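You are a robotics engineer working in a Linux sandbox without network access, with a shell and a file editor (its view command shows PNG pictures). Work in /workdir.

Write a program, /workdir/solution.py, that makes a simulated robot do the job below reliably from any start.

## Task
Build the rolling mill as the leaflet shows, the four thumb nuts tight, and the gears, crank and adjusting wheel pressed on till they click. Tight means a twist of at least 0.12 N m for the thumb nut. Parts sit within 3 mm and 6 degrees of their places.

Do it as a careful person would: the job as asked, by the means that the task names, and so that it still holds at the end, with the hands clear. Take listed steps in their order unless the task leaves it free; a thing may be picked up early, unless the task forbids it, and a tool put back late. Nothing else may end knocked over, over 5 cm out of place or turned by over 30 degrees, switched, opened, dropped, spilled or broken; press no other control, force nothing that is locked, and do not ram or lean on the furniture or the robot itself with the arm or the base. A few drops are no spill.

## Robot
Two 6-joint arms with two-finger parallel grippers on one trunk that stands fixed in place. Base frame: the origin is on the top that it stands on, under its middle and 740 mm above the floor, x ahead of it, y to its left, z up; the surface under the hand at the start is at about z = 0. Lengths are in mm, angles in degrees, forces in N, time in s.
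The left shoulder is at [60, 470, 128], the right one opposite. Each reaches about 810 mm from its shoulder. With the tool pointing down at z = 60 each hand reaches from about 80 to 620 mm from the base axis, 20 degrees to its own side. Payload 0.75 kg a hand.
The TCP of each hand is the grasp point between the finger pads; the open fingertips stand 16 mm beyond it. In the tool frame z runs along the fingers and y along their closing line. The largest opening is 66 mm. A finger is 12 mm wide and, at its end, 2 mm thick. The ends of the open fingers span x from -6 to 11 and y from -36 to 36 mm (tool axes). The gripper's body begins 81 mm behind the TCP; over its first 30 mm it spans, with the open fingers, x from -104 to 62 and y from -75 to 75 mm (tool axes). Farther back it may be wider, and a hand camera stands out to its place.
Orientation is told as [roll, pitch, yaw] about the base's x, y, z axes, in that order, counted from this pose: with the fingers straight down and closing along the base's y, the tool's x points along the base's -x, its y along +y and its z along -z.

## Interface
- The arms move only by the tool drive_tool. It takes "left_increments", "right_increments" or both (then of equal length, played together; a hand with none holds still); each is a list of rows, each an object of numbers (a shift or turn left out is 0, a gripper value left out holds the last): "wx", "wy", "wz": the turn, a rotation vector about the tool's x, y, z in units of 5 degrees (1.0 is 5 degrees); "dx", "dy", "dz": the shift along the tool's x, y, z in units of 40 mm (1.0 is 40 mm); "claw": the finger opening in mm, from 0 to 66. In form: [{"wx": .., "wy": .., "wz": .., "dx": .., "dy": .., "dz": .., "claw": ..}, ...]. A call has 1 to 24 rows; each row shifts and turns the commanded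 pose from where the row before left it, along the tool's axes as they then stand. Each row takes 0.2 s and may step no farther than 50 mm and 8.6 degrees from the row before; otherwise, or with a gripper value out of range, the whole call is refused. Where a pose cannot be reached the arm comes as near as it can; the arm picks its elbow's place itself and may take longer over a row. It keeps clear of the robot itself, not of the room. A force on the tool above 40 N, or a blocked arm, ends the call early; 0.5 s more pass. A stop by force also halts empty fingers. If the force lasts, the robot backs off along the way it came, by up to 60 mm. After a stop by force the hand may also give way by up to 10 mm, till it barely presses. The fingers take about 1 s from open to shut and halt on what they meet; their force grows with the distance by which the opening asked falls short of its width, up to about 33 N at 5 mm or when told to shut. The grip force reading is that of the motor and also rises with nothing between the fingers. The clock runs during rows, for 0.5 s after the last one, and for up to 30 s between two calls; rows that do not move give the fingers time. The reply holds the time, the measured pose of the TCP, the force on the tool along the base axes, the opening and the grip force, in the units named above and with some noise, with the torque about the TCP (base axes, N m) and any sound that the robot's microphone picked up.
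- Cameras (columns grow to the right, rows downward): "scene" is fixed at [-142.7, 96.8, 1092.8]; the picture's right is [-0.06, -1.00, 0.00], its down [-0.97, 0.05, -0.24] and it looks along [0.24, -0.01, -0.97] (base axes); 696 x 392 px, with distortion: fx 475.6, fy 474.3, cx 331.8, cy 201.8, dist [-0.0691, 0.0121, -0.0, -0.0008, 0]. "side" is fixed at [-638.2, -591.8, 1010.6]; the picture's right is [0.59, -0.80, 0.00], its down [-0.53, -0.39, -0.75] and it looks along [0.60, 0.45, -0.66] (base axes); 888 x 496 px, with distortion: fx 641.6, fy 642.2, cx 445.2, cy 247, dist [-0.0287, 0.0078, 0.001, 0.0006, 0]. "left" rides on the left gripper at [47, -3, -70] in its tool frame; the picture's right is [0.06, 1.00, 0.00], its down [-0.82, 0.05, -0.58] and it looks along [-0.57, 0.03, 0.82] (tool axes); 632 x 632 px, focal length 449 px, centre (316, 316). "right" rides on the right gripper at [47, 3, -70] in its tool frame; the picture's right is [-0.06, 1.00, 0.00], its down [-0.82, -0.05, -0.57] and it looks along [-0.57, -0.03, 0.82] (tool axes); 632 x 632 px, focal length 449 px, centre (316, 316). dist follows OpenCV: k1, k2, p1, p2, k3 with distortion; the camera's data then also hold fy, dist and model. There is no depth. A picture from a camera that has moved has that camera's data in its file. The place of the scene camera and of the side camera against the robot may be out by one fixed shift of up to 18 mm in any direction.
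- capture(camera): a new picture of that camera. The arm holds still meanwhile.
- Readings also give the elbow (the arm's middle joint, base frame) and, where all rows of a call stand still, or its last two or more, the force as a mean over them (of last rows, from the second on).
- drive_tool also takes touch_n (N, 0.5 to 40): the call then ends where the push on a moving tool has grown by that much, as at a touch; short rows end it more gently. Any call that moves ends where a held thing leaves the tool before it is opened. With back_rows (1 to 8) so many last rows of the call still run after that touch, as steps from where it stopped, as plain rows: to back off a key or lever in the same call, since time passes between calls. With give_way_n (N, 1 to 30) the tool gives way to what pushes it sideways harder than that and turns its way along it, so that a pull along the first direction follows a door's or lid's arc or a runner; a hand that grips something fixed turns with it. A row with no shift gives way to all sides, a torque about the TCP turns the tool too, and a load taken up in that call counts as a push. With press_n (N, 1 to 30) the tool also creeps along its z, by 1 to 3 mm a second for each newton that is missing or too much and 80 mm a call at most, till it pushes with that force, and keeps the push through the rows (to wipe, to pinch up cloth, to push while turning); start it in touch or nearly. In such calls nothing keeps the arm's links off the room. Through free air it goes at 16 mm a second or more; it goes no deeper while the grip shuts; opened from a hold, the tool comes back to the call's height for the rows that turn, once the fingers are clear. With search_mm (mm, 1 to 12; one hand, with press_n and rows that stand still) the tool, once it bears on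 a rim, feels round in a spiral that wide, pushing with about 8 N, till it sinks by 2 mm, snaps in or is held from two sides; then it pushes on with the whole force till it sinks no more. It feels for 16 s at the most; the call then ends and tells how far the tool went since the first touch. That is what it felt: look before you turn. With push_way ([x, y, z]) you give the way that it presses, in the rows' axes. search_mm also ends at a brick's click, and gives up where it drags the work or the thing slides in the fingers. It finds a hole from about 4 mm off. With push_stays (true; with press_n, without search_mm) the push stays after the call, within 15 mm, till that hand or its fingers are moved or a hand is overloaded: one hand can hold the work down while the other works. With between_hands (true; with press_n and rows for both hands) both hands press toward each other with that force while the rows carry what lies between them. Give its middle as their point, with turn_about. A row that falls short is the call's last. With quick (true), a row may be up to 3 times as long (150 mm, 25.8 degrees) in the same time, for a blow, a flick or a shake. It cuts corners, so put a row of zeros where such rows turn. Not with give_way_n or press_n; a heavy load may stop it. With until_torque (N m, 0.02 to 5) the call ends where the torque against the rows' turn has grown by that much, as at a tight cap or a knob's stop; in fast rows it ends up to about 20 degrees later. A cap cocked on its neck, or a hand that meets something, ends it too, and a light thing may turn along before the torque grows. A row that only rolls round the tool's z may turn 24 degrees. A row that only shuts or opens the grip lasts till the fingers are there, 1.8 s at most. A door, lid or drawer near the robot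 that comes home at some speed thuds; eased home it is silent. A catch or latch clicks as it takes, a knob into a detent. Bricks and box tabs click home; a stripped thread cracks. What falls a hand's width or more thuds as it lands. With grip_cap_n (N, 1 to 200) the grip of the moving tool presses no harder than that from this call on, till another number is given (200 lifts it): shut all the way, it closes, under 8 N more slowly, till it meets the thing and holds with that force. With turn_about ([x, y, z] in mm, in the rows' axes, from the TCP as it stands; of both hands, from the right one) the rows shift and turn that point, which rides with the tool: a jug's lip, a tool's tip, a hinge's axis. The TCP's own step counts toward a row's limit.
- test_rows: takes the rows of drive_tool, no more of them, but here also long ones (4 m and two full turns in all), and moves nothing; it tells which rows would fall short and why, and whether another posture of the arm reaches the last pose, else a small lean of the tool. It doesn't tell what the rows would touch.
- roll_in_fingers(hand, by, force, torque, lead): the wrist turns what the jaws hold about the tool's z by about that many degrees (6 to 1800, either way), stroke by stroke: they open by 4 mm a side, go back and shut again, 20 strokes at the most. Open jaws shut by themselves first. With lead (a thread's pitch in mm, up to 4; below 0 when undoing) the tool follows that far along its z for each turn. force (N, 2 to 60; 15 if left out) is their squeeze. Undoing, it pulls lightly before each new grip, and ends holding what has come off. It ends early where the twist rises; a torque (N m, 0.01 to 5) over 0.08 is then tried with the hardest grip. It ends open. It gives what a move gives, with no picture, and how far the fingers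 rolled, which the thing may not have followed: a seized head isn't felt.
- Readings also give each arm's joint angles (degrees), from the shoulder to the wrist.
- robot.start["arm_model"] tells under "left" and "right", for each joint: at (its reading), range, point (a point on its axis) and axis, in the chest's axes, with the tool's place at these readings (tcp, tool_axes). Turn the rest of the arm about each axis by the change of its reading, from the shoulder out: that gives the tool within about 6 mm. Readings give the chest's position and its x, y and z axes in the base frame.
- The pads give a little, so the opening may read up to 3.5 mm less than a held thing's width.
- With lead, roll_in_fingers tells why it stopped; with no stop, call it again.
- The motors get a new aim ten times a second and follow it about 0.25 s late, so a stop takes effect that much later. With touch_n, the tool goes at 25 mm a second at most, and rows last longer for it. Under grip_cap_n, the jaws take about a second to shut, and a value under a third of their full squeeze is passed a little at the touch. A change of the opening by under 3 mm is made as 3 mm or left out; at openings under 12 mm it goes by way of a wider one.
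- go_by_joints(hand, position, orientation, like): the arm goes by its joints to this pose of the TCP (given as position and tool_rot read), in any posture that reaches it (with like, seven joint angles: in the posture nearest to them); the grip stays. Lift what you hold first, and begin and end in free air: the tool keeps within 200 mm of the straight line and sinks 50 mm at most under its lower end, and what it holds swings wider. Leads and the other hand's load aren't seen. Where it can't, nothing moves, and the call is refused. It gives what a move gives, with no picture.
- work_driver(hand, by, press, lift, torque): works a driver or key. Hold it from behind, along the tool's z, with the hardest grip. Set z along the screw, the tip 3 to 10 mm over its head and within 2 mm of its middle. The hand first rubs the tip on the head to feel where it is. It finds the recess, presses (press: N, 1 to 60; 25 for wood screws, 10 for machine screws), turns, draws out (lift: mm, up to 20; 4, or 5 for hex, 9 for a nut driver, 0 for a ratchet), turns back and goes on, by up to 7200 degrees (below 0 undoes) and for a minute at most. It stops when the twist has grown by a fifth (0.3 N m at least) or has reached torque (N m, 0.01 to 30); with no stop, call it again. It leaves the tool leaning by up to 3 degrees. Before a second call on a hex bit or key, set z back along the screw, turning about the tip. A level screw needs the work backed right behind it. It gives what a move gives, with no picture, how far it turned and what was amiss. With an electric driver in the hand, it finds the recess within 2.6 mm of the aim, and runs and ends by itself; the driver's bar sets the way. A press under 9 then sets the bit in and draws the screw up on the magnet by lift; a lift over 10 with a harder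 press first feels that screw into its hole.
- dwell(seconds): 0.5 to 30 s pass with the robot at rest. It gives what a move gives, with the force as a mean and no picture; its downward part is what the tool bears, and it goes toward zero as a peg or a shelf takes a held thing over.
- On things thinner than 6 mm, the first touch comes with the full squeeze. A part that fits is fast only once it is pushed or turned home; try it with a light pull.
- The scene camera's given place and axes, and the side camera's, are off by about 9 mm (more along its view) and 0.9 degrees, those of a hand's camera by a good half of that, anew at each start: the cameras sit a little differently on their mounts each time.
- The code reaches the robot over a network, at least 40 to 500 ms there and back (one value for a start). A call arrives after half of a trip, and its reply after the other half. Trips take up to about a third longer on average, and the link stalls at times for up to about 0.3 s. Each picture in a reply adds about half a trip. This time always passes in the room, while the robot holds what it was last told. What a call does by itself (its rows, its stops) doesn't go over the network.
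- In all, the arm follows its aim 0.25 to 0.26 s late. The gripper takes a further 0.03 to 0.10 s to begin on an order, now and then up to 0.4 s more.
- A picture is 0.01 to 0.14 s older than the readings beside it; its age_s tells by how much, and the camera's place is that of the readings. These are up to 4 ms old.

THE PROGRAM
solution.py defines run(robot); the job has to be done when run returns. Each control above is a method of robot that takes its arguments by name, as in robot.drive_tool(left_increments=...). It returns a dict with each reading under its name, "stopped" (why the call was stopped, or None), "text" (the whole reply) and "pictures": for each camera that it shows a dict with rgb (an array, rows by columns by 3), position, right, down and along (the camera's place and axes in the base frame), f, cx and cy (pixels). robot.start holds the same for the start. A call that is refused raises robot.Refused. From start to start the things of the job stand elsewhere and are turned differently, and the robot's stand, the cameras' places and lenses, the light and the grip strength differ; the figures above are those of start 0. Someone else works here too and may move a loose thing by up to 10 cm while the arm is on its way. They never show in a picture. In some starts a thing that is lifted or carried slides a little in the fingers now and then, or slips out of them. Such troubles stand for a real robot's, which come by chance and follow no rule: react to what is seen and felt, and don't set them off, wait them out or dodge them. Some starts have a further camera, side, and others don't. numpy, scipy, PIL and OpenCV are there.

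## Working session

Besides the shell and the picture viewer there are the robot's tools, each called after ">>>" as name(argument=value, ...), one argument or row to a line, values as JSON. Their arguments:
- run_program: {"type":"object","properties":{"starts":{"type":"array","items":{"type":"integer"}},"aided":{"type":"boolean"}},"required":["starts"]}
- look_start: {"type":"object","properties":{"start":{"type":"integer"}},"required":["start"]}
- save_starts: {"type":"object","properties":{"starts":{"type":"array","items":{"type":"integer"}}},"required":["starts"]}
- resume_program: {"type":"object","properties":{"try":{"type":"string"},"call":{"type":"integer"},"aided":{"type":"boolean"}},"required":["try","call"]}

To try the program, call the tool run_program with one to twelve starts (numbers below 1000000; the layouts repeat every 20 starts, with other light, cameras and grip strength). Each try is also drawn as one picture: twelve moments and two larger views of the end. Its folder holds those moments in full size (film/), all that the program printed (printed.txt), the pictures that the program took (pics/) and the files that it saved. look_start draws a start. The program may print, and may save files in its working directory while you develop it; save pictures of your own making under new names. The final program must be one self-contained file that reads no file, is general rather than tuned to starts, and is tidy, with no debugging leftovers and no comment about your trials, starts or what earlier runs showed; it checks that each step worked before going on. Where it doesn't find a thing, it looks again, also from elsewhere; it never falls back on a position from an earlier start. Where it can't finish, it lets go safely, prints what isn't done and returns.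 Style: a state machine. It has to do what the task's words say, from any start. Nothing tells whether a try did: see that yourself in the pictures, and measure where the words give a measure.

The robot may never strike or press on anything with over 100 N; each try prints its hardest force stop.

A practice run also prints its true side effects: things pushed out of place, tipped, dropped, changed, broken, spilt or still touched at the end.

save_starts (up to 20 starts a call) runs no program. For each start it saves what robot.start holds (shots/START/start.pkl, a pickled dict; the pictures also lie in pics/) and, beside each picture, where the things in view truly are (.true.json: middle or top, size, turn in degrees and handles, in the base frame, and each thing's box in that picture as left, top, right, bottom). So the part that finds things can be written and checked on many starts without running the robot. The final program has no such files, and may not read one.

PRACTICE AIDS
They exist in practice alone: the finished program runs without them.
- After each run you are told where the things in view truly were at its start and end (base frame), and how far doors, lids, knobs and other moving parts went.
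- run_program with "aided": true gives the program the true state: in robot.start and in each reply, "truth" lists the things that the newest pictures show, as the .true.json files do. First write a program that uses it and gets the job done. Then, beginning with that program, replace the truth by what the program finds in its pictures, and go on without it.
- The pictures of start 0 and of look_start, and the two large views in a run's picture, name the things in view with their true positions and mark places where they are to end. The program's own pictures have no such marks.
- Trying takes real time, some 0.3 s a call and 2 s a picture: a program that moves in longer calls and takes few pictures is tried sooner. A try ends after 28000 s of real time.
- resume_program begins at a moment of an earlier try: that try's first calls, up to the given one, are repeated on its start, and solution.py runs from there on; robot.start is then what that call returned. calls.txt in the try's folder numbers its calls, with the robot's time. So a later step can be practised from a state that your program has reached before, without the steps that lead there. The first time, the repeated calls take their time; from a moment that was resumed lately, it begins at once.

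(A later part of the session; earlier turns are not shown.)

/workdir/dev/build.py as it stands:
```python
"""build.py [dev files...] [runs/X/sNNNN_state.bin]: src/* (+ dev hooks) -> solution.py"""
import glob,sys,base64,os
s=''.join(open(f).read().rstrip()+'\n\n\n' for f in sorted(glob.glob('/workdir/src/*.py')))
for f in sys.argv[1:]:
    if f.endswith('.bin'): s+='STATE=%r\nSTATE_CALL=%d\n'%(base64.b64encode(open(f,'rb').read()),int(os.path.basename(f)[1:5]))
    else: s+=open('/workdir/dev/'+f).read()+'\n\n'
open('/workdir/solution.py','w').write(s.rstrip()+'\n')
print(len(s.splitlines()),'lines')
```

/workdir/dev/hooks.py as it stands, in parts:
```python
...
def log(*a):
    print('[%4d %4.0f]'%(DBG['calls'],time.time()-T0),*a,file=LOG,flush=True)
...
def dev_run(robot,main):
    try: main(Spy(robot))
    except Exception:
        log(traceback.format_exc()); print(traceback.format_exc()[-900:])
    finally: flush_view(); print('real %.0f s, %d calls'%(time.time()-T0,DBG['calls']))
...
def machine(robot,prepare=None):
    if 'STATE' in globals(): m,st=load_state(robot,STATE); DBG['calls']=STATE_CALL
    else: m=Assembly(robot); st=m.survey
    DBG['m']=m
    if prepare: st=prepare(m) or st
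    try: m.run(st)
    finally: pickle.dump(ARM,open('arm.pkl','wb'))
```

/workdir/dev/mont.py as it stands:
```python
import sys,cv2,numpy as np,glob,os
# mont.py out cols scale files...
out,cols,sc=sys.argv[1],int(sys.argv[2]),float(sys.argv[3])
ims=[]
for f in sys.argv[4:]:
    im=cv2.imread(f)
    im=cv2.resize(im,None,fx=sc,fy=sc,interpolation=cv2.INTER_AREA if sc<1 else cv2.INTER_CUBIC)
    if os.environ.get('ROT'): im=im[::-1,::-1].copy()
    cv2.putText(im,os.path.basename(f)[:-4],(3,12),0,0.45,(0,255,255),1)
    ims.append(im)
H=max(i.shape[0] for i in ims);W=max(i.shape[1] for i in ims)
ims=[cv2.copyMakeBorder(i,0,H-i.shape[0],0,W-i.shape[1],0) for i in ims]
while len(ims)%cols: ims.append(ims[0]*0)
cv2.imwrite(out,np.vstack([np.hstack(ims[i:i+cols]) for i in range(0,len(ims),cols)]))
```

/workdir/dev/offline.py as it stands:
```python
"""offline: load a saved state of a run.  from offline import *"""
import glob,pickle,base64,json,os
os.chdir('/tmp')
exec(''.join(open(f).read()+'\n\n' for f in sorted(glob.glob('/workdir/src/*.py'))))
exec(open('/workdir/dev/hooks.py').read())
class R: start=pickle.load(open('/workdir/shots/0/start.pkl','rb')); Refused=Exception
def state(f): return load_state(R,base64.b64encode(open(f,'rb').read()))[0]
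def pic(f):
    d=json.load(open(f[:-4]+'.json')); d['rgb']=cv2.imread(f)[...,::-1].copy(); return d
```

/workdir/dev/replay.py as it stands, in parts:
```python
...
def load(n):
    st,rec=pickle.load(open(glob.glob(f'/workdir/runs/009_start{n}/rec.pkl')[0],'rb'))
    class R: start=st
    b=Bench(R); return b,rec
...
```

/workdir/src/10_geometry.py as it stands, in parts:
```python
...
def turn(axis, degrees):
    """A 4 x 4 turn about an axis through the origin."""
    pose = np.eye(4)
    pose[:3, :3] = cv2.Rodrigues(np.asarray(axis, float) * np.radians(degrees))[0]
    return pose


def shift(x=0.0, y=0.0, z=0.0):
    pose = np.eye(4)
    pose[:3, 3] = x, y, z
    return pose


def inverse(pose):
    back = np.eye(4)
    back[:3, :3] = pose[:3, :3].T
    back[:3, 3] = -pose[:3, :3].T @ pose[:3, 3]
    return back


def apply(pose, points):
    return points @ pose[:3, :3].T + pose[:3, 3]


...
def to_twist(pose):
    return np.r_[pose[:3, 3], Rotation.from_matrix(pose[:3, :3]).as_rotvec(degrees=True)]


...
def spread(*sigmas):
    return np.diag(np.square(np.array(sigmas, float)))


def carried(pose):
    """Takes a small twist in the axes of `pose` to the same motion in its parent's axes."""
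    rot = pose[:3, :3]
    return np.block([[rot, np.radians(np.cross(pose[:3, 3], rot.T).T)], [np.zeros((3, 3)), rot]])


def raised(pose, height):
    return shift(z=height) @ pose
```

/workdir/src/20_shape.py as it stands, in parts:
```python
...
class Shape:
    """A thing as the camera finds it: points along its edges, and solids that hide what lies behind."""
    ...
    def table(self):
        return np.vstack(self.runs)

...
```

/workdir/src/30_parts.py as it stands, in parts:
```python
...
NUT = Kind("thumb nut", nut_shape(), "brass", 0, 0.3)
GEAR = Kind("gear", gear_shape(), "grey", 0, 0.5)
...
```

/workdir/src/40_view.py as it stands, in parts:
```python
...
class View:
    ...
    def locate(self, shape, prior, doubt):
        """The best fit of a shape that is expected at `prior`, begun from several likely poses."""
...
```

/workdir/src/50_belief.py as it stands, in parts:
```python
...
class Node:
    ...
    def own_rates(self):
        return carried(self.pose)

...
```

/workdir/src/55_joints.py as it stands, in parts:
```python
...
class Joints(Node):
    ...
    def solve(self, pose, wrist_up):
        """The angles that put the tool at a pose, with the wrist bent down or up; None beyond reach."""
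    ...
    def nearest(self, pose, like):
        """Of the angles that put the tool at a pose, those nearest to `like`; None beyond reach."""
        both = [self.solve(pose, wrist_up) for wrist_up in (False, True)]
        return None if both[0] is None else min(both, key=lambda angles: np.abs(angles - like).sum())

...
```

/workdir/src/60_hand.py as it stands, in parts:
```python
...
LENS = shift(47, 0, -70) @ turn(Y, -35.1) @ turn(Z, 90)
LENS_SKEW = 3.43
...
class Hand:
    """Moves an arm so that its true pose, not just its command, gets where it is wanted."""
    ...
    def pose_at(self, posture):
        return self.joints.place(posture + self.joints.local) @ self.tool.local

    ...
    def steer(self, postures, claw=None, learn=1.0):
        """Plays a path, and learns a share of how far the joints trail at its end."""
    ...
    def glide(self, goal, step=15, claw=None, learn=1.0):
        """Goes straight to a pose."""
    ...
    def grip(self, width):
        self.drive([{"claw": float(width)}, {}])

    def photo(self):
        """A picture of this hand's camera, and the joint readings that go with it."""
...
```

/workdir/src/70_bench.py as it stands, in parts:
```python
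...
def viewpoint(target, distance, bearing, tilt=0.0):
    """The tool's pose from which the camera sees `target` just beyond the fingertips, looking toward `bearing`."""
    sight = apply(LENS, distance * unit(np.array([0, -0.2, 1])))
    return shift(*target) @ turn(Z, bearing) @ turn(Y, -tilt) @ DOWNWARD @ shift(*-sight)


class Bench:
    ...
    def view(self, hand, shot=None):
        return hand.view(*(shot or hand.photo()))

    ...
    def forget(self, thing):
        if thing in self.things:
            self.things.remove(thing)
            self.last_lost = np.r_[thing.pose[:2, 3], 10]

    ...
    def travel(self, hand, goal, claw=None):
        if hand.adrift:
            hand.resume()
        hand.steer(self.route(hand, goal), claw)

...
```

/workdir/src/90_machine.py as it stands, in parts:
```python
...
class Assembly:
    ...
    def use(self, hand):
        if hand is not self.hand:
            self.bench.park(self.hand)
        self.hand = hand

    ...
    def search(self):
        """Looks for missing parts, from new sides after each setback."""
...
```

```bash
cd /workdir; R=runs/025_start28; sed -n '/choose gear/,$p' $R/log.txt | cut -c1-200; ls $R/v*.jpg | tail -12
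```

```text
[ 536  274] == choose gear  off seat [-0.07  0.29  0.06  0.79  1.12 -0.  ]
[ 538  280]    travel l [310. 400. 230.] off [ 1.13 -1.05 -0.15 -0.19  0.23 -0.14] q [ 15. -19. 109.   2.  91.  15.]
[ 538  280] == reach gear 
[ 539  283]    travel r [ 144.66 -213.62   99.52] off [-2.63 -0.79  0.18 -0.07  0.12  0.12] q [ 71.   8. 111.   0.  85.   9.]
[ 540  284]    sight r gear True 0.61  833 [ 1.17 -2.06 -0.21 -0.11  0.15 -1.51] alt 0.61
[ 542  287]    creep r 1 off [-0.1  0.  -0.5 -0.   0.  -0.1]
[ 543  288]    sight r gear True 0.59 1098 [ 0.22 -0.17 -0.6  -0.04  0.06  0.92] alt 0.59
[ 547  292]    creep r 4 off [ 1.3  0.4 -1.8  0.   0.  -0.2]
[ 547  292] == grasp gear 
[ 548  294]    grip 0 -> 19.4 32.8
[ 550  298]    sight r gear True 0.63 1041 [ 1.82  3.42 -0.81  8.17 -3.87 -0.21] alt 0.63
[ 550  298] == carry gear inhand [ 0.09 -0.21  0.14 -0.75 -9.01 -0.14]
[ 551  306]    travel r [ 156.24 -124.32   80.03] off [-7.9  -0.33 -1.75  0.24 -1.76 -0.63] q [ 77.  -8. 151.  -1. -23. -20.]
[ 551  306] == align gear inhand [ 0.09 -0.21  0.14 -0.75 -9.01 -0.14]
[ 552  307]    sight r gear True 0.47 1037 [ 0.32  0.11 -0.51  0.58  0.77  0.03] alt 0.48
[ 552  308]    sight r frame False 0.24 1061 [-2.03 -0.49  1.66 -0.31  0.16  0.06] alt 0.30
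[ 552  308]    sight r grooved roller False 0.10  285 [-0.08 -0.32 -0.58  0.01 -0.   -0.01] 
[ 552  308]    sight r yoke True 0.50  282 [-0.23  0.03 -0.04 -0.21 -0.01  0.08] 
[ 552  308]    sight r spacer bearing False 0.28  126 [-0.11  0.22  0.73 -0.15  0.03  0.01] 
[ 552  308]    sight r pressure block False 0.40  361 [-0.1   0.5   0.44 -0.15  0.01  0.01] 
[ 552  308] SETBACK align gear Setback('the mill is not where it was')
[ 552  308] == recover gear inhand [-0.26 -0.69  0.31 -1.48 -9.14 -0.69]
[ 555  318]    travel r [148.8  -51.35 263.66] off [-1.64 -0.71  3.29  0.36  0.11  0.38] q [80. 16. 64. -4. 98.  1.]
[ 557  336]    travel r [ 136.27 -110.45  190.89] off [-1.88  6.19 -1.9  -0.73 -0.4  -0.15] q [ 81. -12. 115.  -3.  50.   1.]
[ 559  356]    travel r [146.39   7.63 215.7 ] off [-3.06 -4.15  2.18  0.2   0.61  0.3 ] q [ 79.  37.  39.   2. 110.  37.]
[ 560  364]    admit frame 0.65 1195 [169.46   8.92   0.09] -94.4
[ 561  380]    travel r [178.95 -14.69 230.79] off [ 2.69 -4.12  0.02  0.5   0.18  0.49] q [ 80.  33.  44. -11. 109. -36.]
[ 562  381]    sight r frame True 0.72  854 [ 0.6   1.33  0.25  0.21 -0.09 -0.11] 
[ 563  389]    travel r [124.01   7.1  205.59] off [ 2.2   0.16  0.54 -0.21  0.58 -0.19] q [85. 26. 58. -3. 93. 81.]
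[ 564  391]    sight r frame True 0.64 1220 [ 0.22  0.09 -0.52  0.14 -0.09 -0.16] 
[ 565  400]    travel r [210.14 -12.63 205.51] off [-0.27  2.01 -4.08  0.49  0.45  0.26] q [ 74.  26.  59.  -5.  93. -79.]
[ 566  402]    sight r frame True 0.63 1064 [0.08 0.93 0.16 0.16 0.04 0.08] 
[ 566  402] == carry gear inhand [-0.32 -0.7   0.32 -1.48 -9.15 -0.69]
[ 567  411]    travel r [ 155.89 -124.24   79.83] off [-1.47 -2.02  2.6   0.46 -0.1  -0.11] q [ 78.  -7. 151.   4. -23. -24.]
[ 567  411] == align gear inhand [-0.32 -0.7   0.32 -1.48 -9.15 -0.69]
[ 568  413]    sight r gear True 0.50 1041 [-0.19 -0.24 -0.74 -0.07  0.95  0.02] alt 0.50
[ 568  414]    sight r frame True 0.53 1088 [-1.67 -3.01  0.04  0.42  0.2   0.64] alt 0.55
[ 568  414]    sight r grooved roller True 0.74  310 [ 0.02 -0.26 -0.47  0.    0.08 -0.01] 
[ 568  414]    sight r yoke True 0.75  319 [-0.26 -0.48  0.19  0.07 -0.06  0.06] 
[ 568  414]    sight r spacer bearing True 0.75  244 [-0.02  0.47  0.61 -0.07  0.04 -0.04] 
[ 568  414]    sight r pressure block True 0.82  353 [-0.05 -0.27  0.32 -0.04 -0.   -0.02] 
[ 571  419]    creep r 3 off [ 0.1 -0.4  0.5 -0.  -0.  -0.2]
[ 572  421]    sight r gear True 0.51 1032 [-0.15 -0.02  0.18 -0.83  0.2  -0.02] alt 0.53
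[ 572  421]    sight r frame True 0.50 1068 [ 0.74  5.33 -0.1  -0.12  0.05 -0.69] STRAYED (narrow 0.21)
[ 572  421]    sight r grooved roller True 0.61  326 [-0.11 -0.24 -0.52  0.    0.04 -0.05] 
[ 572  421]    sight r yoke True 0.73  279 [-0.2  -0.02  0.13  0.01 -0.06 -0.03] 
[ 572  421]    sight r spacer bearing True 0.73  247 [ 0.27  0.28  0.25 -0.02 -0.   -0.05] 
[ 572  421]    sight r pressure block True 0.82  336 [-0.18 -0.09  0.23 -0.04  0.01  0.01] 
[ 576  428]    creep r 4 off [ 0.3  0.   0.1  0.  -0.1  0.1]
[ 576  428] == insert gear inhand [-0.77 -0.74  0.64 -1.86 -7.8  -0.94] off seat [ 0.35  0.04 31.76  0.02 -0.14  0.08]
[ 577  430]      feed lag [-1.5  0.1  0.7 -0.   0.4  0.2] dq [-0.2  0.  -0.1 -0.2 -0.1  0.4] F [-0.3, -3.4, 1.1]
[ 578  436]      feed lag [-2.  -1.3  2.4 -0.3  0.4 -0. ] dq [ 0.1  0.1 -0.3  0.3 -0.2 -0.1] F [-0.1, -8.7, 1.9]
[ 579  444]      feed lag [-3.3 -4.1  5.5 -1.1  0.5 -0.3] dq [ 0.   0.2 -0.6 -1.  -0.7  0.6] F [-0.8, -13.4, 2.7]
[ 580  446]    sight r gear True 0.52 1056 [ 0.91  1.33  1.12  5.49 -5.89 -1.33] STRAYED (narrow 0.43)
[ 580  446]    sight r frame True 0.50 1060 [-0.15 -0.06  0.39 -0.04  0.05  0.11] alt 0.50
[ 580  446]    sight r grooved roller True 0.64  337 [-0.02 -0.15 -0.21  0.    0.09 -0.04] 
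[ 580  446]    sight r yoke True 0.78  271 [-0.13 -0.09  0.12  0.01 -0.03 -0.01] 
[ 580  446]    sight r spacer bearing True 0.73  251 [ 0.26  0.22  0.45 -0.07  0.02 -0.  ] 
[ 580  446]    sight r pressure block True 0.79  354 [ 0.   -0.02  0.2  -0.01 -0.   -0.02] 
[ 580  446] SETBACK insert gear Setback('the gear is held up on its way in')
[ 580  446] == recover gear inhand [  1.66  -0.13  -0.2   -0.57 -15.47   1.52]
[ 581  461] == carry gear inhand [  1.66  -0.13  -0.2   -0.57 -15.47   1.52]
[ 583  465]    travel r [ 164.64 -123.51   80.96] off [ 0.24  0.68  1.19 -0.2   0.3   1.17] q [ 60.  -4. 143.  85.  25. -97.]
[ 583  465] == align gear inhand [  1.66  -0.13  -0.2   -0.57 -15.47   1.52]
[ 584  467]    sight r gear True 0.43 1033 [ 0.21  0.02  0.28  1.23 -1.01  0.15] alt 0.44
[ 584  467]    sight r frame False 0.26  928 [-1.23 -1.69  0.06 -0.19  0.09  0.32] alt 0.40
[ 584  467]    sight r grooved roller False 0.31  339 [ 0.39  0.51  3.5  -0.02  0.22  0.01] 
[ 584  468]    sight r yoke False 0.18  234 [-0.34 -1.04 -0.55  0.04 -0.08  0.04] 
[ 584  468]    sight r spacer bearing False 0.18  281 [-0.12 -0.05  0.41  0.01  0.04  0.01] 
[ 584  468]    sight r pressure block True 0.45  481 [-1.53  0.02  5.33  0.22  0.51  0.07] 
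[ 584  468] SETBACK align gear Setback('the mill is not where it was')
runs/025_start28/v0550.jpg
runs/025_start28/v0552.jpg
runs/025_start28/v0556.jpg
runs/025_start28/v0558.jpg
runs/025_start28/v0560.jpg
runs/025_start28/v0562.jpg
runs/025_start28/v0564.jpg
runs/025_start28/v0566.jpg
runs/025_start28/v0568.jpg
runs/025_start28/v0572.jpg
runs/025_start28/v0580.jpg
runs/025_start28/v0584.jpg
```

```bash
cd /workdir; R=runs/025_start28; python3 dev/mont.py /tmp/m.png 3 0.6 $R/v0543.jpg $R/v0550.jpg $R/v0552.jpg $R/v0568.jpg $R/v0572.jpg $R/v0580.jpg
```

```text
(no output)
```

View /tmp/m.png

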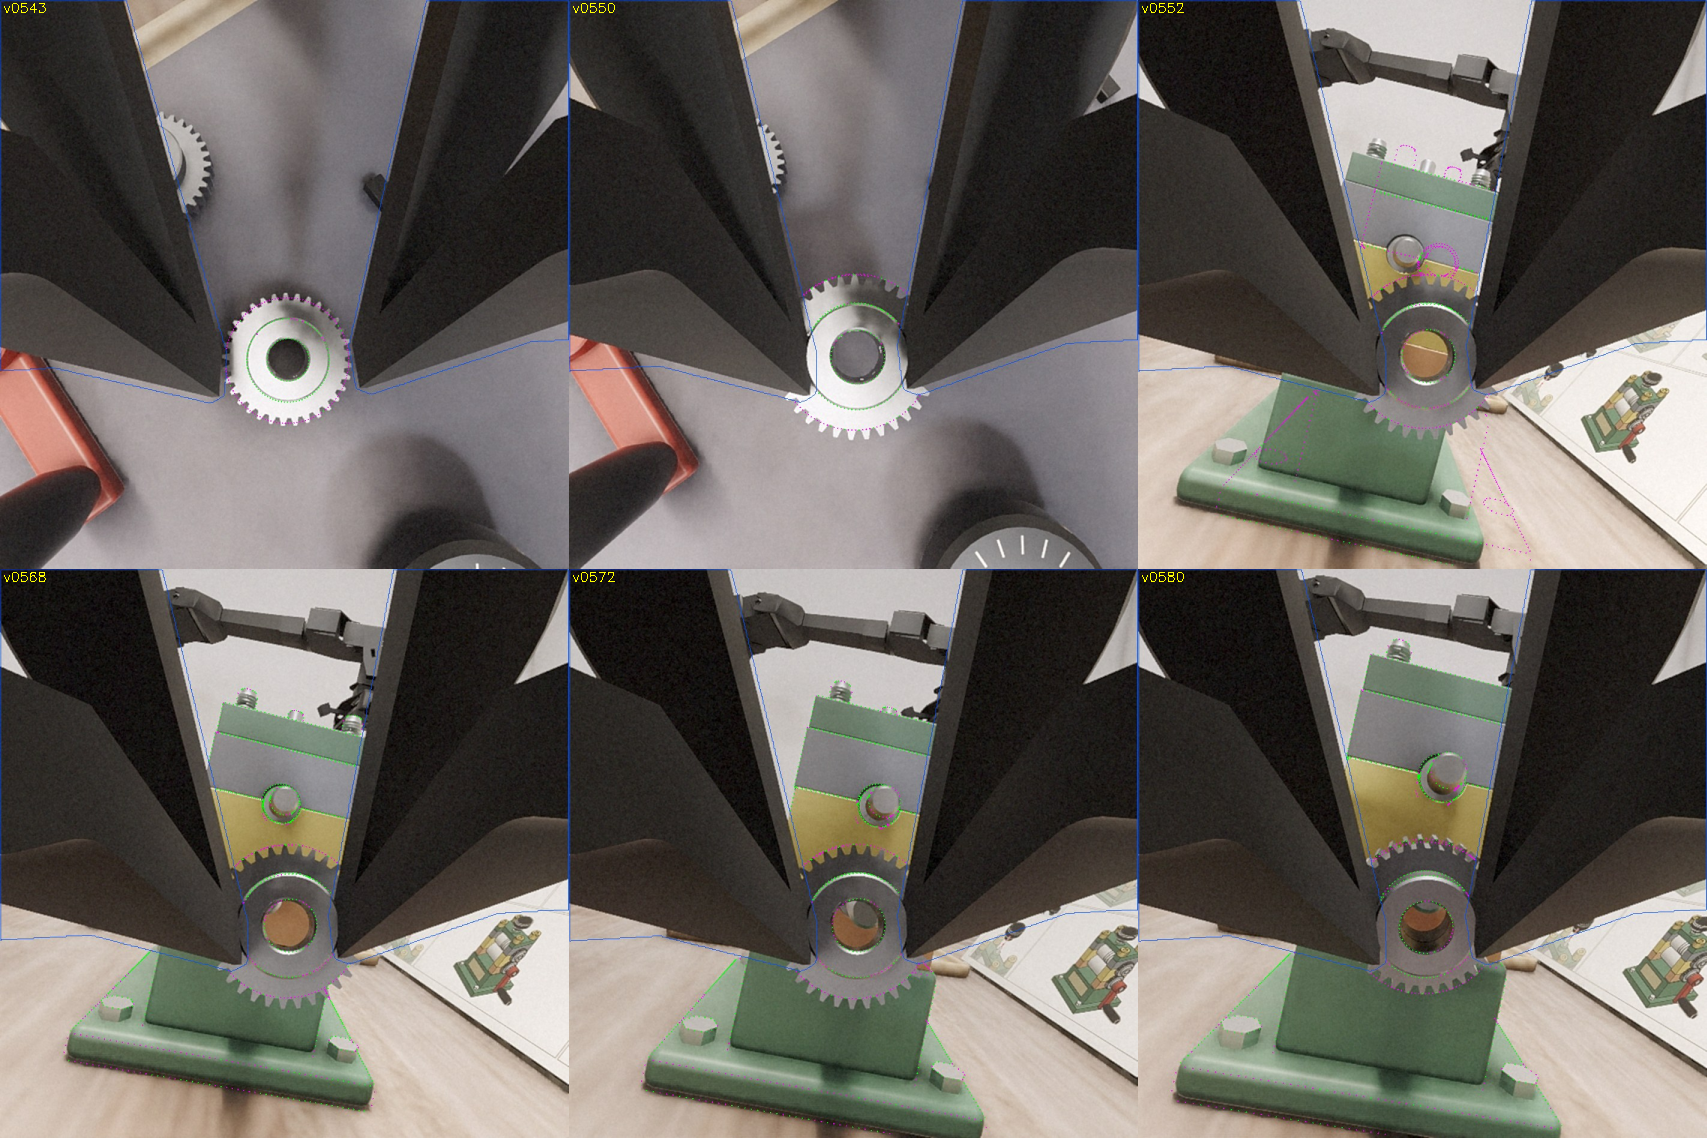

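```bash
cd /workdir; ls runs | tail -22 | tr '\n' ' '; python3 - <<'E'
import re,glob,numpy as np
np.set_printoptions(precision=2,suppress=True,linewidth=200)
for f in sorted(glob.glob('/workdir/runs/01[6-9]*/log.txt')+glob.glob('/workdir/runs/02*/log.txt')):
    st='';out=[];first=True
    for l in open(f):
        m=re.search(r'== (\w+) (\w+)',l)
        if m: st=m.group(1); kind=m.group(2); 
        if 'travel' in l: first=True
        m=re.search(r'sight (\w) frame (\w+) ([\d.]+) +(\d+) \[(.*?)\]',l)
        if m and st in('align','insert'):
            v=np.array(m.group(5).split(),float)
            out.append('%s%s%s%.1f'%('|' if first else '',m.group(1) if first else '',kind[:2] if first else '',np.hypot(*v[:2])));first=False
    print(f.split('/')[3],' '.join(out))
E
python3 - <<'E'
import pickle,numpy as np
np.set_printoptions(precision=2,suppress=True,linewidth=200)
for a in pickle.load(open('/workdir/runs/025_start28/arm.pkl','rb')):
    if a[0]>=547: print(a[0],a[2],'cmd',a[4],'read',a[5],'F',a[8],a[9])
E
```

```text
013_start20 014_start20 014_start26 015_start20 016_start20 016_start23 016_start26 017_start20 017_start21 017_start26 017_start28 018_start20 018_start21 018_start26 018_start28 019_start28 020_start28 021_start28 022_start28 023_start28 024_start28 025_start28 016_start20 
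016_start23 
016_start26 
017_start20 |lbo1.1 0.3 0.1 0.2 0.2 0.1 0.5 |lbo0.8 0.1 0.1 0.1 0.7 |rpl0.1 0.8 0.4
017_start21 |lbo1.4 0.2 0.6
017_start26 |lbo0.7 0.2 0.5 |lbo1.2 0.1 0.3 0.2 1.0 |rpl0.6 0.9 0.3 |lsp0.8 0.3 0.1
017_start28 |lbo0.5 0.3 0.5 |lbo0.8 0.2 0.4 |rpl0.4 0.7 0.4 |lsp0.4 0.3 0.0
018_start20 |lbo1.5 0.3 0.3 0.1 0.9 |lbo0.7 0.1 0.5 |rpl0.5 0.5 0.1 0.1 0.3 0.2 0.1 0.1 0.4 |lsp0.4 0.3 0.1 0.1 0.6 0.1 0.4 |lsp0.4 0.2 0.4 |rgr0.4 0.1 0.6 |lpr0.0 0.3 0.2 0.4 0.1 |lpr0.3 0.3 0.5 |lyo0.6 0.4 0.4 |rth0.9 0.3 0.3 |lth0.0
018_start21 |lbo1.3 0.2 1.4 |lbo0.2 0.3 0.9 |rpl1.1 1.8 0.3 |lsp0.8 0.2 0.3 |lsp0.4 0.5 0.7 |rgr0.8 0.9 0.7 |lpr0.7 0.3 0.3 |lpr0.2 0.2 0.3 0.3 0.4 |lyo0.3 0.2 0.0 |rth1.4 0.0 0.3 |lth0.7 0.4 0.0
018_start26 |lbo0.5 0.4 0.1 0.1 0.3 0.0 0.3 0.2 0.7 |lbo0.9 0.2 0.4 0.2 0.2 0.4 0.8 |rpl0.5 0.8 0.5 |lsp0.4 0.2 0.2 0.3 0.3 |lsp0.6 0.5 0.5 0.2 0.5
018_start28 |lbo0.7 0.3 0.4 |lbo0.8 0.2 0.1 0.2 0.5 |rpl0.3 0.7 0.5 |lsp0.2 0.1 0.3 |lsp0.4 0.3 0.4 |rgr0.3 0.5 0.2 0.1 0.2 0.2 0.1 |lpr0.3 0.3 0.2 0.0 0.3 0.2 0.1 0.2 0.1 |lpr0.6 0.1 0.6 |lyo0.3 0.2 0.1 |rth0.6 0.4 0.4 0.3 0.3 |lth0.5 0.3 0.3
019_start28 
020_start28 
021_start28 
022_start28 
023_start28 |rge3.1 0.8 0.4 0.9 0.7
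024_start28 |rge3.1 1.0 0.5 0.7 0.8 |rge1.7 1.4 3.3 0.8 0.2 0.5 0.5 1.7 |rge0.9 1.4
025_start28 |rge2.1 |rge3.4 5.4 0.2 |rge2.1
547 reach cmd [ 70.29  15.12 116.36   0.41  72.76   7.29] read [ 70.44  15.11 116.51   0.28  72.98   7.51] F [-0.6, 0.6, 8.4] [-0.18, -0.06, -0.07]
548 grasp cmd [ 70.29  15.12 116.36   0.41  72.76   7.29] read [ 70.3   15.17 116.46   0.08  73.19   7.52] F [-0.6, -1.3, 9.9] [-0.01, -0.08, 0.01]
549 grasp cmd [ 69.99  10.46 113.72  -0.04  79.15   8.08] read [ 70.38  11.94 114.67   0.12  78.82   7.82] F [-0.3, -1.0, -4.5] [0.13, 0.02, 0.05]
551 carry cmd [ 77.19  -8.67 151.17  -1.13 -23.72 -20.61] read [ 77.42  -7.89 151.49  -1.35 -23.32 -20.49] F [-0.7, 4.6, -2.3] [-0.14, -0.02, -0.01]
553 recover cmd [ 77.43 -15.94 154.16   0.34 -18.5  -21.86] read [ 77.76 -15.01 154.38   2.23 -18.55 -23.42] F [0.4, 5.3, -2.7] [0.09, -0.03, -0.01]
555 recover cmd [80.47 15.72 62.49 -4.11 98.24  1.42] read [80.24 16.16 63.58 -4.31 98.07  1.24] F [0.0, -6.4, -3.6] [0.04, 0.0, 0.07]
557 recover cmd [ 80.33 -13.49 114.64  -3.43  49.34   0.51] read [ 80.94 -12.27 114.64  -3.49  49.92   1.04] F [-1.0, 4.8, 0.8] [-0.07, 0.02, -0.06]
559 recover cmd [ 78.64  36.3   38.88   2.37 109.85  37.16] read [ 79.    37.13  39.47   2.21 109.93  36.9 ] F [-1.8, -9.4, -3.1] [0.06, -0.05, 0.04]
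561 recover cmd [ 80.03  30.46  43.89 -10.92 109.07 -35.72] read [ 79.58  32.57  43.7  -10.72 109.25 -35.57] F [2.2, 10.4, 2.3] [-0.02, 0.02, -0.06]
563 recover cmd [85.03 24.54 58.12 -3.47 92.9  81.56] read [84.58 26.47 58.33 -3.39 92.86 81.08] F [1.7, 4.9, -0.1] [0.02, -0.01, 0.11]
565 recover cmd [ 73.98  24.68  57.99  -4.45  92.87 -79.39] read [ 74.28  25.79  58.68  -4.54  92.77 -78.87] F [0.1, 2.0, 0.0] [-0.06, -0.01, -0.06]
567 carry cmd [ 78.16  -6.95 151.12   3.65 -23.49 -23.61] read [ 77.95  -6.69 151.2    4.08 -22.94 -24.12] F [-0.5, 1.7, 1.2] [-0.16, -0.02, -0.02]
569 align cmd [ 79.34  -6.04 150.46   4.96 -24.94 -24.14] read [ 78.99  -5.84 151.24   4.89 -24.49 -24.2 ] F [0.8, -3.4, 1.8] [-0.13, 0.01, 0.02]
570 align cmd [ 79.68  -5.02 148.8    5.9  -24.36 -24.88] read [ 79.29  -4.66 149.68   5.51 -24.21 -24.58] F [0.7, -3.2, -0.4] [0.1, 0.05, 0.0]
571 align cmd [ 79.89  -4.44 148.12   6.63 -24.15 -25.52] read [ 79.37  -4.17 149.16   5.88 -24.19 -24.82] F [1.4, -3.0, 0.5] [0.09, 0.01, -0.01]
573 align cmd [ 78.68  -3.61 147.87   4.89 -25.91 -23.68] read [ 79.13  -3.13 148.76   5.16 -25.69 -24.25] F [-2.7, -3.1, 0.8] [-0.12, -0.02, 0.01]
574 align cmd [ 78.54  -3.25 147.34   4.82 -25.11 -23.58] read [ 78.67  -2.97 148.11   3.97 -24.7  -23.18] F [-2.7, -3.7, -0.3] [0.06, -0.05, 0.02]
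575 align cmd [ 79.08  -2.78 146.96   5.82 -25.93 -24.72] read [ 78.55  -2.54 147.76   5.6  -25.26 -24.36] F [0.9, -3.6, -0.1] [-0.1, 0.06, 0.0]
576 align cmd [ 79.48  -2.36 146.53   5.6  -25.64 -24.75] read [ 79.04  -2.09 147.41   5.65 -25.35 -24.55] F [-0.3, -4.6, 2.4] [-0.07, 0.08, -0.01]
577 insert cmd [ 79.53  -1.98 146.01   5.74 -25.01 -24.77] read [ 79.24  -1.71 146.96   5.76 -24.94 -24.87] F [-0.3, -3.4, 1.1] [0.04, -0.06, -0.01]
578 insert cmd [ 79.62  -1.59 145.52   6.03 -24.74 -24.95] read [ 79.1   -1.39 146.71   5.54 -24.75 -24.53] F [-0.1, -8.7, 1.9] [0.12, -0.06, 0.02]
579 insert cmd [ 79.79  -0.83 144.53   6.51 -24.41 -25.32] read [ 79.3   -0.71 146.01   7.31 -24.09 -25.63] F [-0.8, -13.4, 2.7] [0.13, 0.03, -0.05]
581 recover cmd [ 80.09  -6.75 143.57  29.94 -12.07 -51.03] read [ 79.51  -5.45 143.91  25.62 -12.45 -47.19] F [0.0, -0.2, -4.1] [0.06, -0.04, -0.03]
583 carry cmd [ 60.    -4.74 142.1   86.03  25.75 -98.42] read [ 60.41  -4.47 142.78  84.6   25.4  -97.09] F [-2.5, -1.7, 1.4] [-0.06, -0.01, -0.05]
```

```bash
cd /workdir; cat >> dev/offline.py <<'E'
def captures(run):
    """call number -> picture file, for the captures of a (resumed) run"""
    calls=[int(l.split()[0]) for l in open(run+'/calls.txt') if 'capture' in l]
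    pics=sorted(glob.glob(run+'/pics/*.png'),key=lambda f:int(os.path.basename(f).split('_')[0]))
    return dict(zip(calls[::-1],pics[::-1]))
def reading(h,p,like=None):
    pose=shift(*p['position']); pose[:3,:3]=Rotation.from_matrix(np.column_stack([p[w] for w in('right','down','along')])).as_matrix()
    return h.joints.nearest(pose@inverse(turn(Z,h.joints.sign*LENS_SKEW)@LENS),h.joints.read if like is None else like)
def merged(bench):
    s=Shape(1.7); 
    for t in bench.things:
        if t is bench.frame or (t.built_in and t.kind not in(NUT,GEAR)):
            T=inverse(bench.frame.pose)@t.pose; a=t.kind.shape.table.copy()
            a[:,:3]=apply(T,a[:,:3]); a[:,3:6]=a[:,3:6]@T[:3,:3].T; a[:,6:9]=a[:,6:9]@T[:3,:3].T; a[:,12]+=0 if not s.runs else s.runs[-1][:,12].max()+1
            s.runs.append(a)
    return s
E
cat > /tmp/g.py <<'E'
exec(open('/workdir/dev/offline.py').read())
np.set_printoptions(precision=2,suppress=True,linewidth=200)
m=state('/workdir/runs/024_start28/s0569_insert.bin'); h=m.hand; b=m.bench
mill=merged(b); off0=h.joints.local.copy(); h.tool.local=np.eye(4); print('offsets',off0)
for run,calls,w in(('024',[552,556,562,565,576,586,600,604,610,613,619,622,628,631,641,651,655],31),('025',[552,568,572,580,584],19.4)):
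    caps=captures(f'/workdir/runs/{run}_start28')
    for c in calls:
        p=pic(caps[c]); q=reading(h,p,np.array([70,0,150,0,-40,0]) if (run,c)!=('025',584) else np.array([60,0,150,85,25,-97]))
        h.width=66 if c==586 else w
        v=Hand.view(h,p,q); DBG['view']=None
        v.standing=[(t.kind.shape,t.pose) for t in b.things if t is b.frame or t.built_in]+([(GEAR.shape,h.tool.pose@m.part.local)] if c!=586 else [])
        rates=carried(inverse(b.frame.pose))@h.joints.own_rates()
        doubt=rates@spread(*[.6]*6)@rates.T+spread(1,1,1,.3,.3,.3)
        f=v.locate(mill,b.frame.pose,doubt)
        for _ in range(2):
            f=v.locate(mill,f.pose,doubt*.3)
        d=to_twist(inverse(b.frame.pose)@f.pose)
        # joint error that explains it
        A=rates.T@f.information@rates; dq=-np.linalg.solve(A+np.eye(6)/9,rates.T@f.information@d)
        print(run,c,'%.2f %4.0f'%(f.score,f.seen),'q',q.round(1),'seen',d,'dq',dq,'sd',np.sqrt(np.diag(np.linalg.inv(A+np.eye(6)/9))).round(1))
E
python3 /tmp/g.py
```

```text
offsets [-2.03 -1.12  0.39  3.9   3.04 -0.49]
024 552 0.72 1190 q [ 64.8   6.8 156.1 -29.7 -60.9   7.6] seen [-1.59  0.55  1.62  0.04  0.55 -0.25] dq [-0.3  -0.43 -0.02 -0.82  0.86  0.5 ] sd [0.2 0.2 0.1 0.5 0.3 0.2]
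024 556 0.68 1518 q [ 66.2  11.  153.6 -27.8 -63.3   6.5] seen [-1.72  0.97  1.71  0.11  0.65 -0.29] dq [-0.24 -0.51  0.01 -0.81  1.04  0.56] sd [0.2 0.1 0.  0.4 0.2 0.1]
024 562 0.76 1089 q [ 65.6  11.1 154.8 -28.5 -67.    6. ] seen [-1.54  0.55  1.68  0.13  0.47 -0.04] dq [-0.04 -0.3   0.11 -0.21  0.62  0.28] sd [0.3 0.2 0.1 0.6 0.3 0.2]
024 565 0.68 1371 q [ 65.9  12.9 153.8 -26.6 -67.    5.4] seen [-2.04  0.99  1.79  0.12  0.76 -0.28] dq [-0.25 -0.69  0.06 -0.79  1.29  0.56] sd [0.2 0.1 0.1 0.4 0.2 0.1]
024 576 0.67  756 q [ 69.7  16.2 145.9 -23.6 -63.2   6.6] seen [-2.05  2.08  1.77  0.21  0.02 -0.61] dq [-0.43  0.28  0.3  -1.1  -0.64  0.36] sd [0.1 0.1 0.  0.2 0.1 0.1]
024 586 0.68  919 q [ 67.8  13.2 153.2 -24.4 -68.1   7.4] seen [-4.04  2.78  2.58  0.31  0.1  -1.33] dq [-1.71  0.44  0.4  -3.19 -0.95  0.78] sd [0.1 0.1 0.  0.3 0.2 0.1]
024 600 0.53  656 q [ 58.4   3.1 149.4 -49.  -57.6  51.4] seen [-3.95 -1.9   2.14 -0.   -0.15  0.38] dq [-0.57  0.17  0.9   0.39 -0.94 -0.91] sd [0.1 0.2 0.1 0.2 0.4 0.2]
024 604 0.52  727 q [ 60.5   6.8 146.8 -47.4 -58.6  50. ] seen [-2.48 -1.04  1.51 -0.1  -0.22 -0.01] dq [-0.53  0.31  0.54 -0.09 -0.96 -0.69] sd [0.1 0.2 0.1 0.2 0.3 0.2]
024 610 0.50  757 q [ 60.    6.  147.9 -49.1 -60.4  50.2] seen [-1.72 -1.42  1.68 -0.1  -0.44 -0.21] dq [-0.84  0.75  0.38 -0.44 -1.5  -0.83] sd [0.2 0.2 0.1 0.3 0.3 0.2]
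024 613 0.54  724 q [ 60.7   7.  146.9 -45.7 -59.2  49.1] seen [-3.07 -1.28  1.88 -0.14 -0.1   0.14] dq [-0.44  0.2   0.65  0.12 -0.79 -0.74] sd [0.1 0.1 0.  0.2 0.3 0.1]
024 619 0.51  631 q [ 59.6   6.4 148.3 -48.  -61.9  49.1] seen [-2.67 -2.64  2.29 -0.75 -0.01  0.38] dq [-0.06  0.08  0.68  0.79 -0.29 -1.52] sd [0.2 0.3 0.1 0.3 0.4 0.3]
024 622 0.51  718 q [ 60.3   7.8 147.  -45.5 -61.7  48.2] seen [-3.18 -1.08  1.99  0.06 -0.17  0.15] dq [-0.54  0.33  0.68  0.04 -1.03 -0.63] sd [0.1 0.2 0.1 0.2 0.3 0.2]
024 628 0.55  586 q [ 59.    6.9 148.1 -49.1 -63.5  49.1] seen [-3.7  -2.52  2.57 -0.43  0.37  0.52] dq [-0.09 -0.28  0.67  0.53  0.28 -0.77] sd [0.2 0.3 0.1 0.3 0.5 0.3]
024 631 0.51  733 q [ 60.2   7.5 146.8 -47.8 -60.8  49.5] seen [-3.4  -1.29  1.98  0.06 -0.11  0.23] dq [-0.51  0.22  0.72  0.14 -0.87 -0.64] sd [0.1 0.2 0.1 0.3 0.3 0.2]
024 641 0.43  553 q [ 62.4  10.3 142.4 -45.2 -58.9  49.6] seen [-7.33 -1.17  3.73  0.52  0.82  1.05] dq [-0.1  -0.66  1.29  0.93  0.46 -0.05] sd [0.1 0.2 0.1 0.4 0.4 0.4]
024 651 0.34  472 q [ 58.8   6.5 150.  -46.6 -64.9  47. ] seen [-2.34  0.21  1.66  0.01 -0.46  0.3 ] dq [-0.06  0.57  0.9   0.94 -1.44 -1.34] sd [0.1 0.2 0.1 0.2 0.3 0.2]
024 655 0.52  626 q [ 59.5   7.6 146.  -49.  -60.   50.5] seen [-6.6   1.64  2.49  0.36  0.41  0.88] dq [ 0.39 -0.76  1.59  1.53  0.12 -0.64] sd [0.1 0.1 0.1 0.3 0.2 0.3]
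025 552 0.30 1416 q [ 77.5  -8.  151.6  -1.2 -23.3 -20.6] seen [-2.06  1.22  0.33 -0.53 -0.07  0.1 ] dq [ 0.56 -0.23  0.6   1.68 -0.57 -1.73] sd [0.4 0.2 0.3 1.6 0.9 1.2]
025 568 0.59 1970 q [ 78.2  -6.8 151.4   4.6 -23.1 -24.5] seen [-1.33 -4.86  0.05  0.19  0.31  1.22] dq [ 0.2  -0.32 -0.17  3.43  0.69 -2.36] sd [0.1 0.1 0.1 0.6 0.2 0.4]
025 572 0.60 2102 q [ 79.5  -4.2 149.3   6.  -24.4 -24.9] seen [-0.59  1.07 -0.06 -0.    0.3  -0.01] dq [ 0.29 -0.31 -0.13  1.    0.69 -0.87] sd [0.1 0.1 0.1 0.5 0.2 0.3]
025 580 0.60 1905 q [ 79.4  -0.8 146.2   7.6 -24.3 -25.8] seen [-1.19  1.28  0.44 -0.02  0.48  0.02] dq [ 0.37 -0.35 -0.12  1.48  0.86 -1.3 ] sd [0.1 0.1 0.1 0.4 0.2 0.3]
025 584 0.51 1363 q [ 60.5  -4.6 143.   85.   25.4 -97.4] seen [-6.1   4.9   6.77  0.92  1.44 -0.26] dq [-0.01 -0.05  0.19 -2.89  0.33  3.22] sd [0.1 0.1 0.1 0.5 0.2 0.5]
```

```bash
cd /workdir; cat > dev/x_play.py <<'E'
def run(robot):
    def prep(m):
        b=m.bench; h=m.hand; h.held=None; b.forget(m.part); h.grip(34); h.glide(raised(h.tool.pose,30)); h.grip(66)
        m.use(b.hands['right']); h=m.hand; rec=[]
        def shot(tag):
            p,q=h.photo(); rec.append((tag,{k:v for k,v in p.items()},q.copy(),h.wanted.copy(),DBG['last'].get('t')))
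        for name,q in(('A',np.array([77.4,-7.9,151.5,-1.35,-23.3,-20.5])),('B',np.array([64.8,6.8,156.1,-29.7,-60.9,7.6]))):
            b.travel(h,viewpoint(np.array([145,-220,10.]),130,60))
            b.travel(h,h.pose_at(q)); shot(name+' arrive'); shot('again'); h.robot.dwell(seconds=2); shot('later')
            for tag,d,seq in(('q4',[0,0,0,1,0,-np.cos(np.radians(q[4]))],(2,4,6,4,2,0,-2,-4,-6,-4,-2,0)),('q1',[1,0,0,0,0,0],(.5,1,1.5,1,.5,0,-.5,-1,-.5,0)),('q6',[0,0,0,0,0,1],(3,6,3,0,-3,0))):
                for k in seq:
                    h.steer([q+k*np.array(d)*(.5 if name=='B' and tag=='q4' else 1)],learn=0); shot(tag)
        pickle.dump(rec,open('rec.pkl','wb')); raise RuntimeError('done')
    dev_run(robot,lambda r: machine(r,prep))
E
python3 dev/build.py runs/018_start28/s0494_screw.bin hooks.py x_play.py
```

```text
1905 lines
```

>>> resume_program(
  try="018_start28",
  call=494,
)

```text
start 28: the program ran to its end; ended at 809 s after 128 calls; force stops 0; side effects: none; picture: runs/026_start28/film.png
truly, at the start (base frame, mm): mill frame middle [173.0, 8.0, 73.0], turned -94.0 degrees; bottom bearing middle [84.0, 275.0, 16.0], turned -80.0 degrees; bottom bearing middle [168.0, 291.0, 16.0], turned -80.0 degrees; spacer bearing middle [94.0, 224.0, 23.0], turned -80.0 degrees; spacer bearing middle [177.0, 240.0, 23.0], turned -80.0 degrees; pressure block middle [103.0, 173.0, 17.0], turned -80.0 degrees; pressure block middle [187.0, 189.0, 17.0], turned -80.0 degrees; plain roller middle [216.0, -234.0, 22.0], turned 3.0 degrees; grooved roller middle [280.0, -222.0, 22.0], turned 3.0 degrees; yoke middle [257.0, 254.0, 22.0], turned -80.0 degrees; thumb nut middle [29.0, -160.0, 13.0], turned -87.0 degrees;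 thumb nut middle [31.0, -212.0, 13.0], turned -87.0 degrees; thumb nut middle [34.0, -264.0, 13.0], turned -87.0 degrees; thumb nut middle [37.0, -316.0, 13.0], turned -87.0 degrees; gear middle [145.0, -158.0, 13.0], turned -87.0 degrees; gear middle [148.0, -224.0, 13.0], turned -87.0 degrees
truly, at the end (base frame, mm): mill frame middle [173.0, 8.0, 73.0], turned -94.0 degrees; bottom bearing middle [175.0, 48.0, 60.0], turned 86.0 degrees; bottom bearing middle [170.0, -32.0, 60.0], turned -94.0 degrees; spacer bearing middle [176.0, 49.0, 87.0], turned 86.0 degrees; spacer bearing middle [171.0, -31.0, 87.0], turned -94.0 degrees; pressure block middle [176.0, 49.0, 114.0], turned -94.0 degrees; pressure block middle [170.0, -32.0, 114.0], turned -94.0 degrees; plain roller middle [172.0, -6.0, 70.0], turned -4.0 degrees; grooved roller middle [173.0, 3.0, 103.0], turned -4.0 degrees; yoke middle [173.0, 9.0, 140.0], turned -94.0 degrees; thumb nut middle [29.0, -160.0, 13.0], turned -87.0 degrees; thumb nut middle [154.0, 50.0, 151.0], turned -163.0 degrees; thumb nut middle [34.0, -264.0, 13.0], turned -87.0 degrees; thumb nut middle [37.0, -316.0, 13.0], turned -87.0 degrees; gear middle [145.0, -158.0, 13.0], turned -87.0 degrees; gear middle [148.0, -224.0, 13.0], turned -87.0 degrees
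Traceback (most recent call last):
  File "solution.py", line 1813, in dev_run
    try: main(Spy(robot))
         ~~~~^^^^^^^^^^^^
  File "solution.py", line 1903, in <lambda>
    dev_run(robot,lambda r: machine(r,prep))
                            ~~~~~~~^^^^^^^^
  File "solution.py", line 1885, in machine
    if prepare: st=prepare(m) or st
                   ~~~~~~~^^^
  File "solution.py", line 1902, in prep
    pickle.dump(rec,open('rec.pkl','wb')); raise RuntimeError('done')
                                           ^^^^^^^^^^^^^^^^^^^^^^^^^^
RuntimeError: done

real 138 s, 622 calls
```

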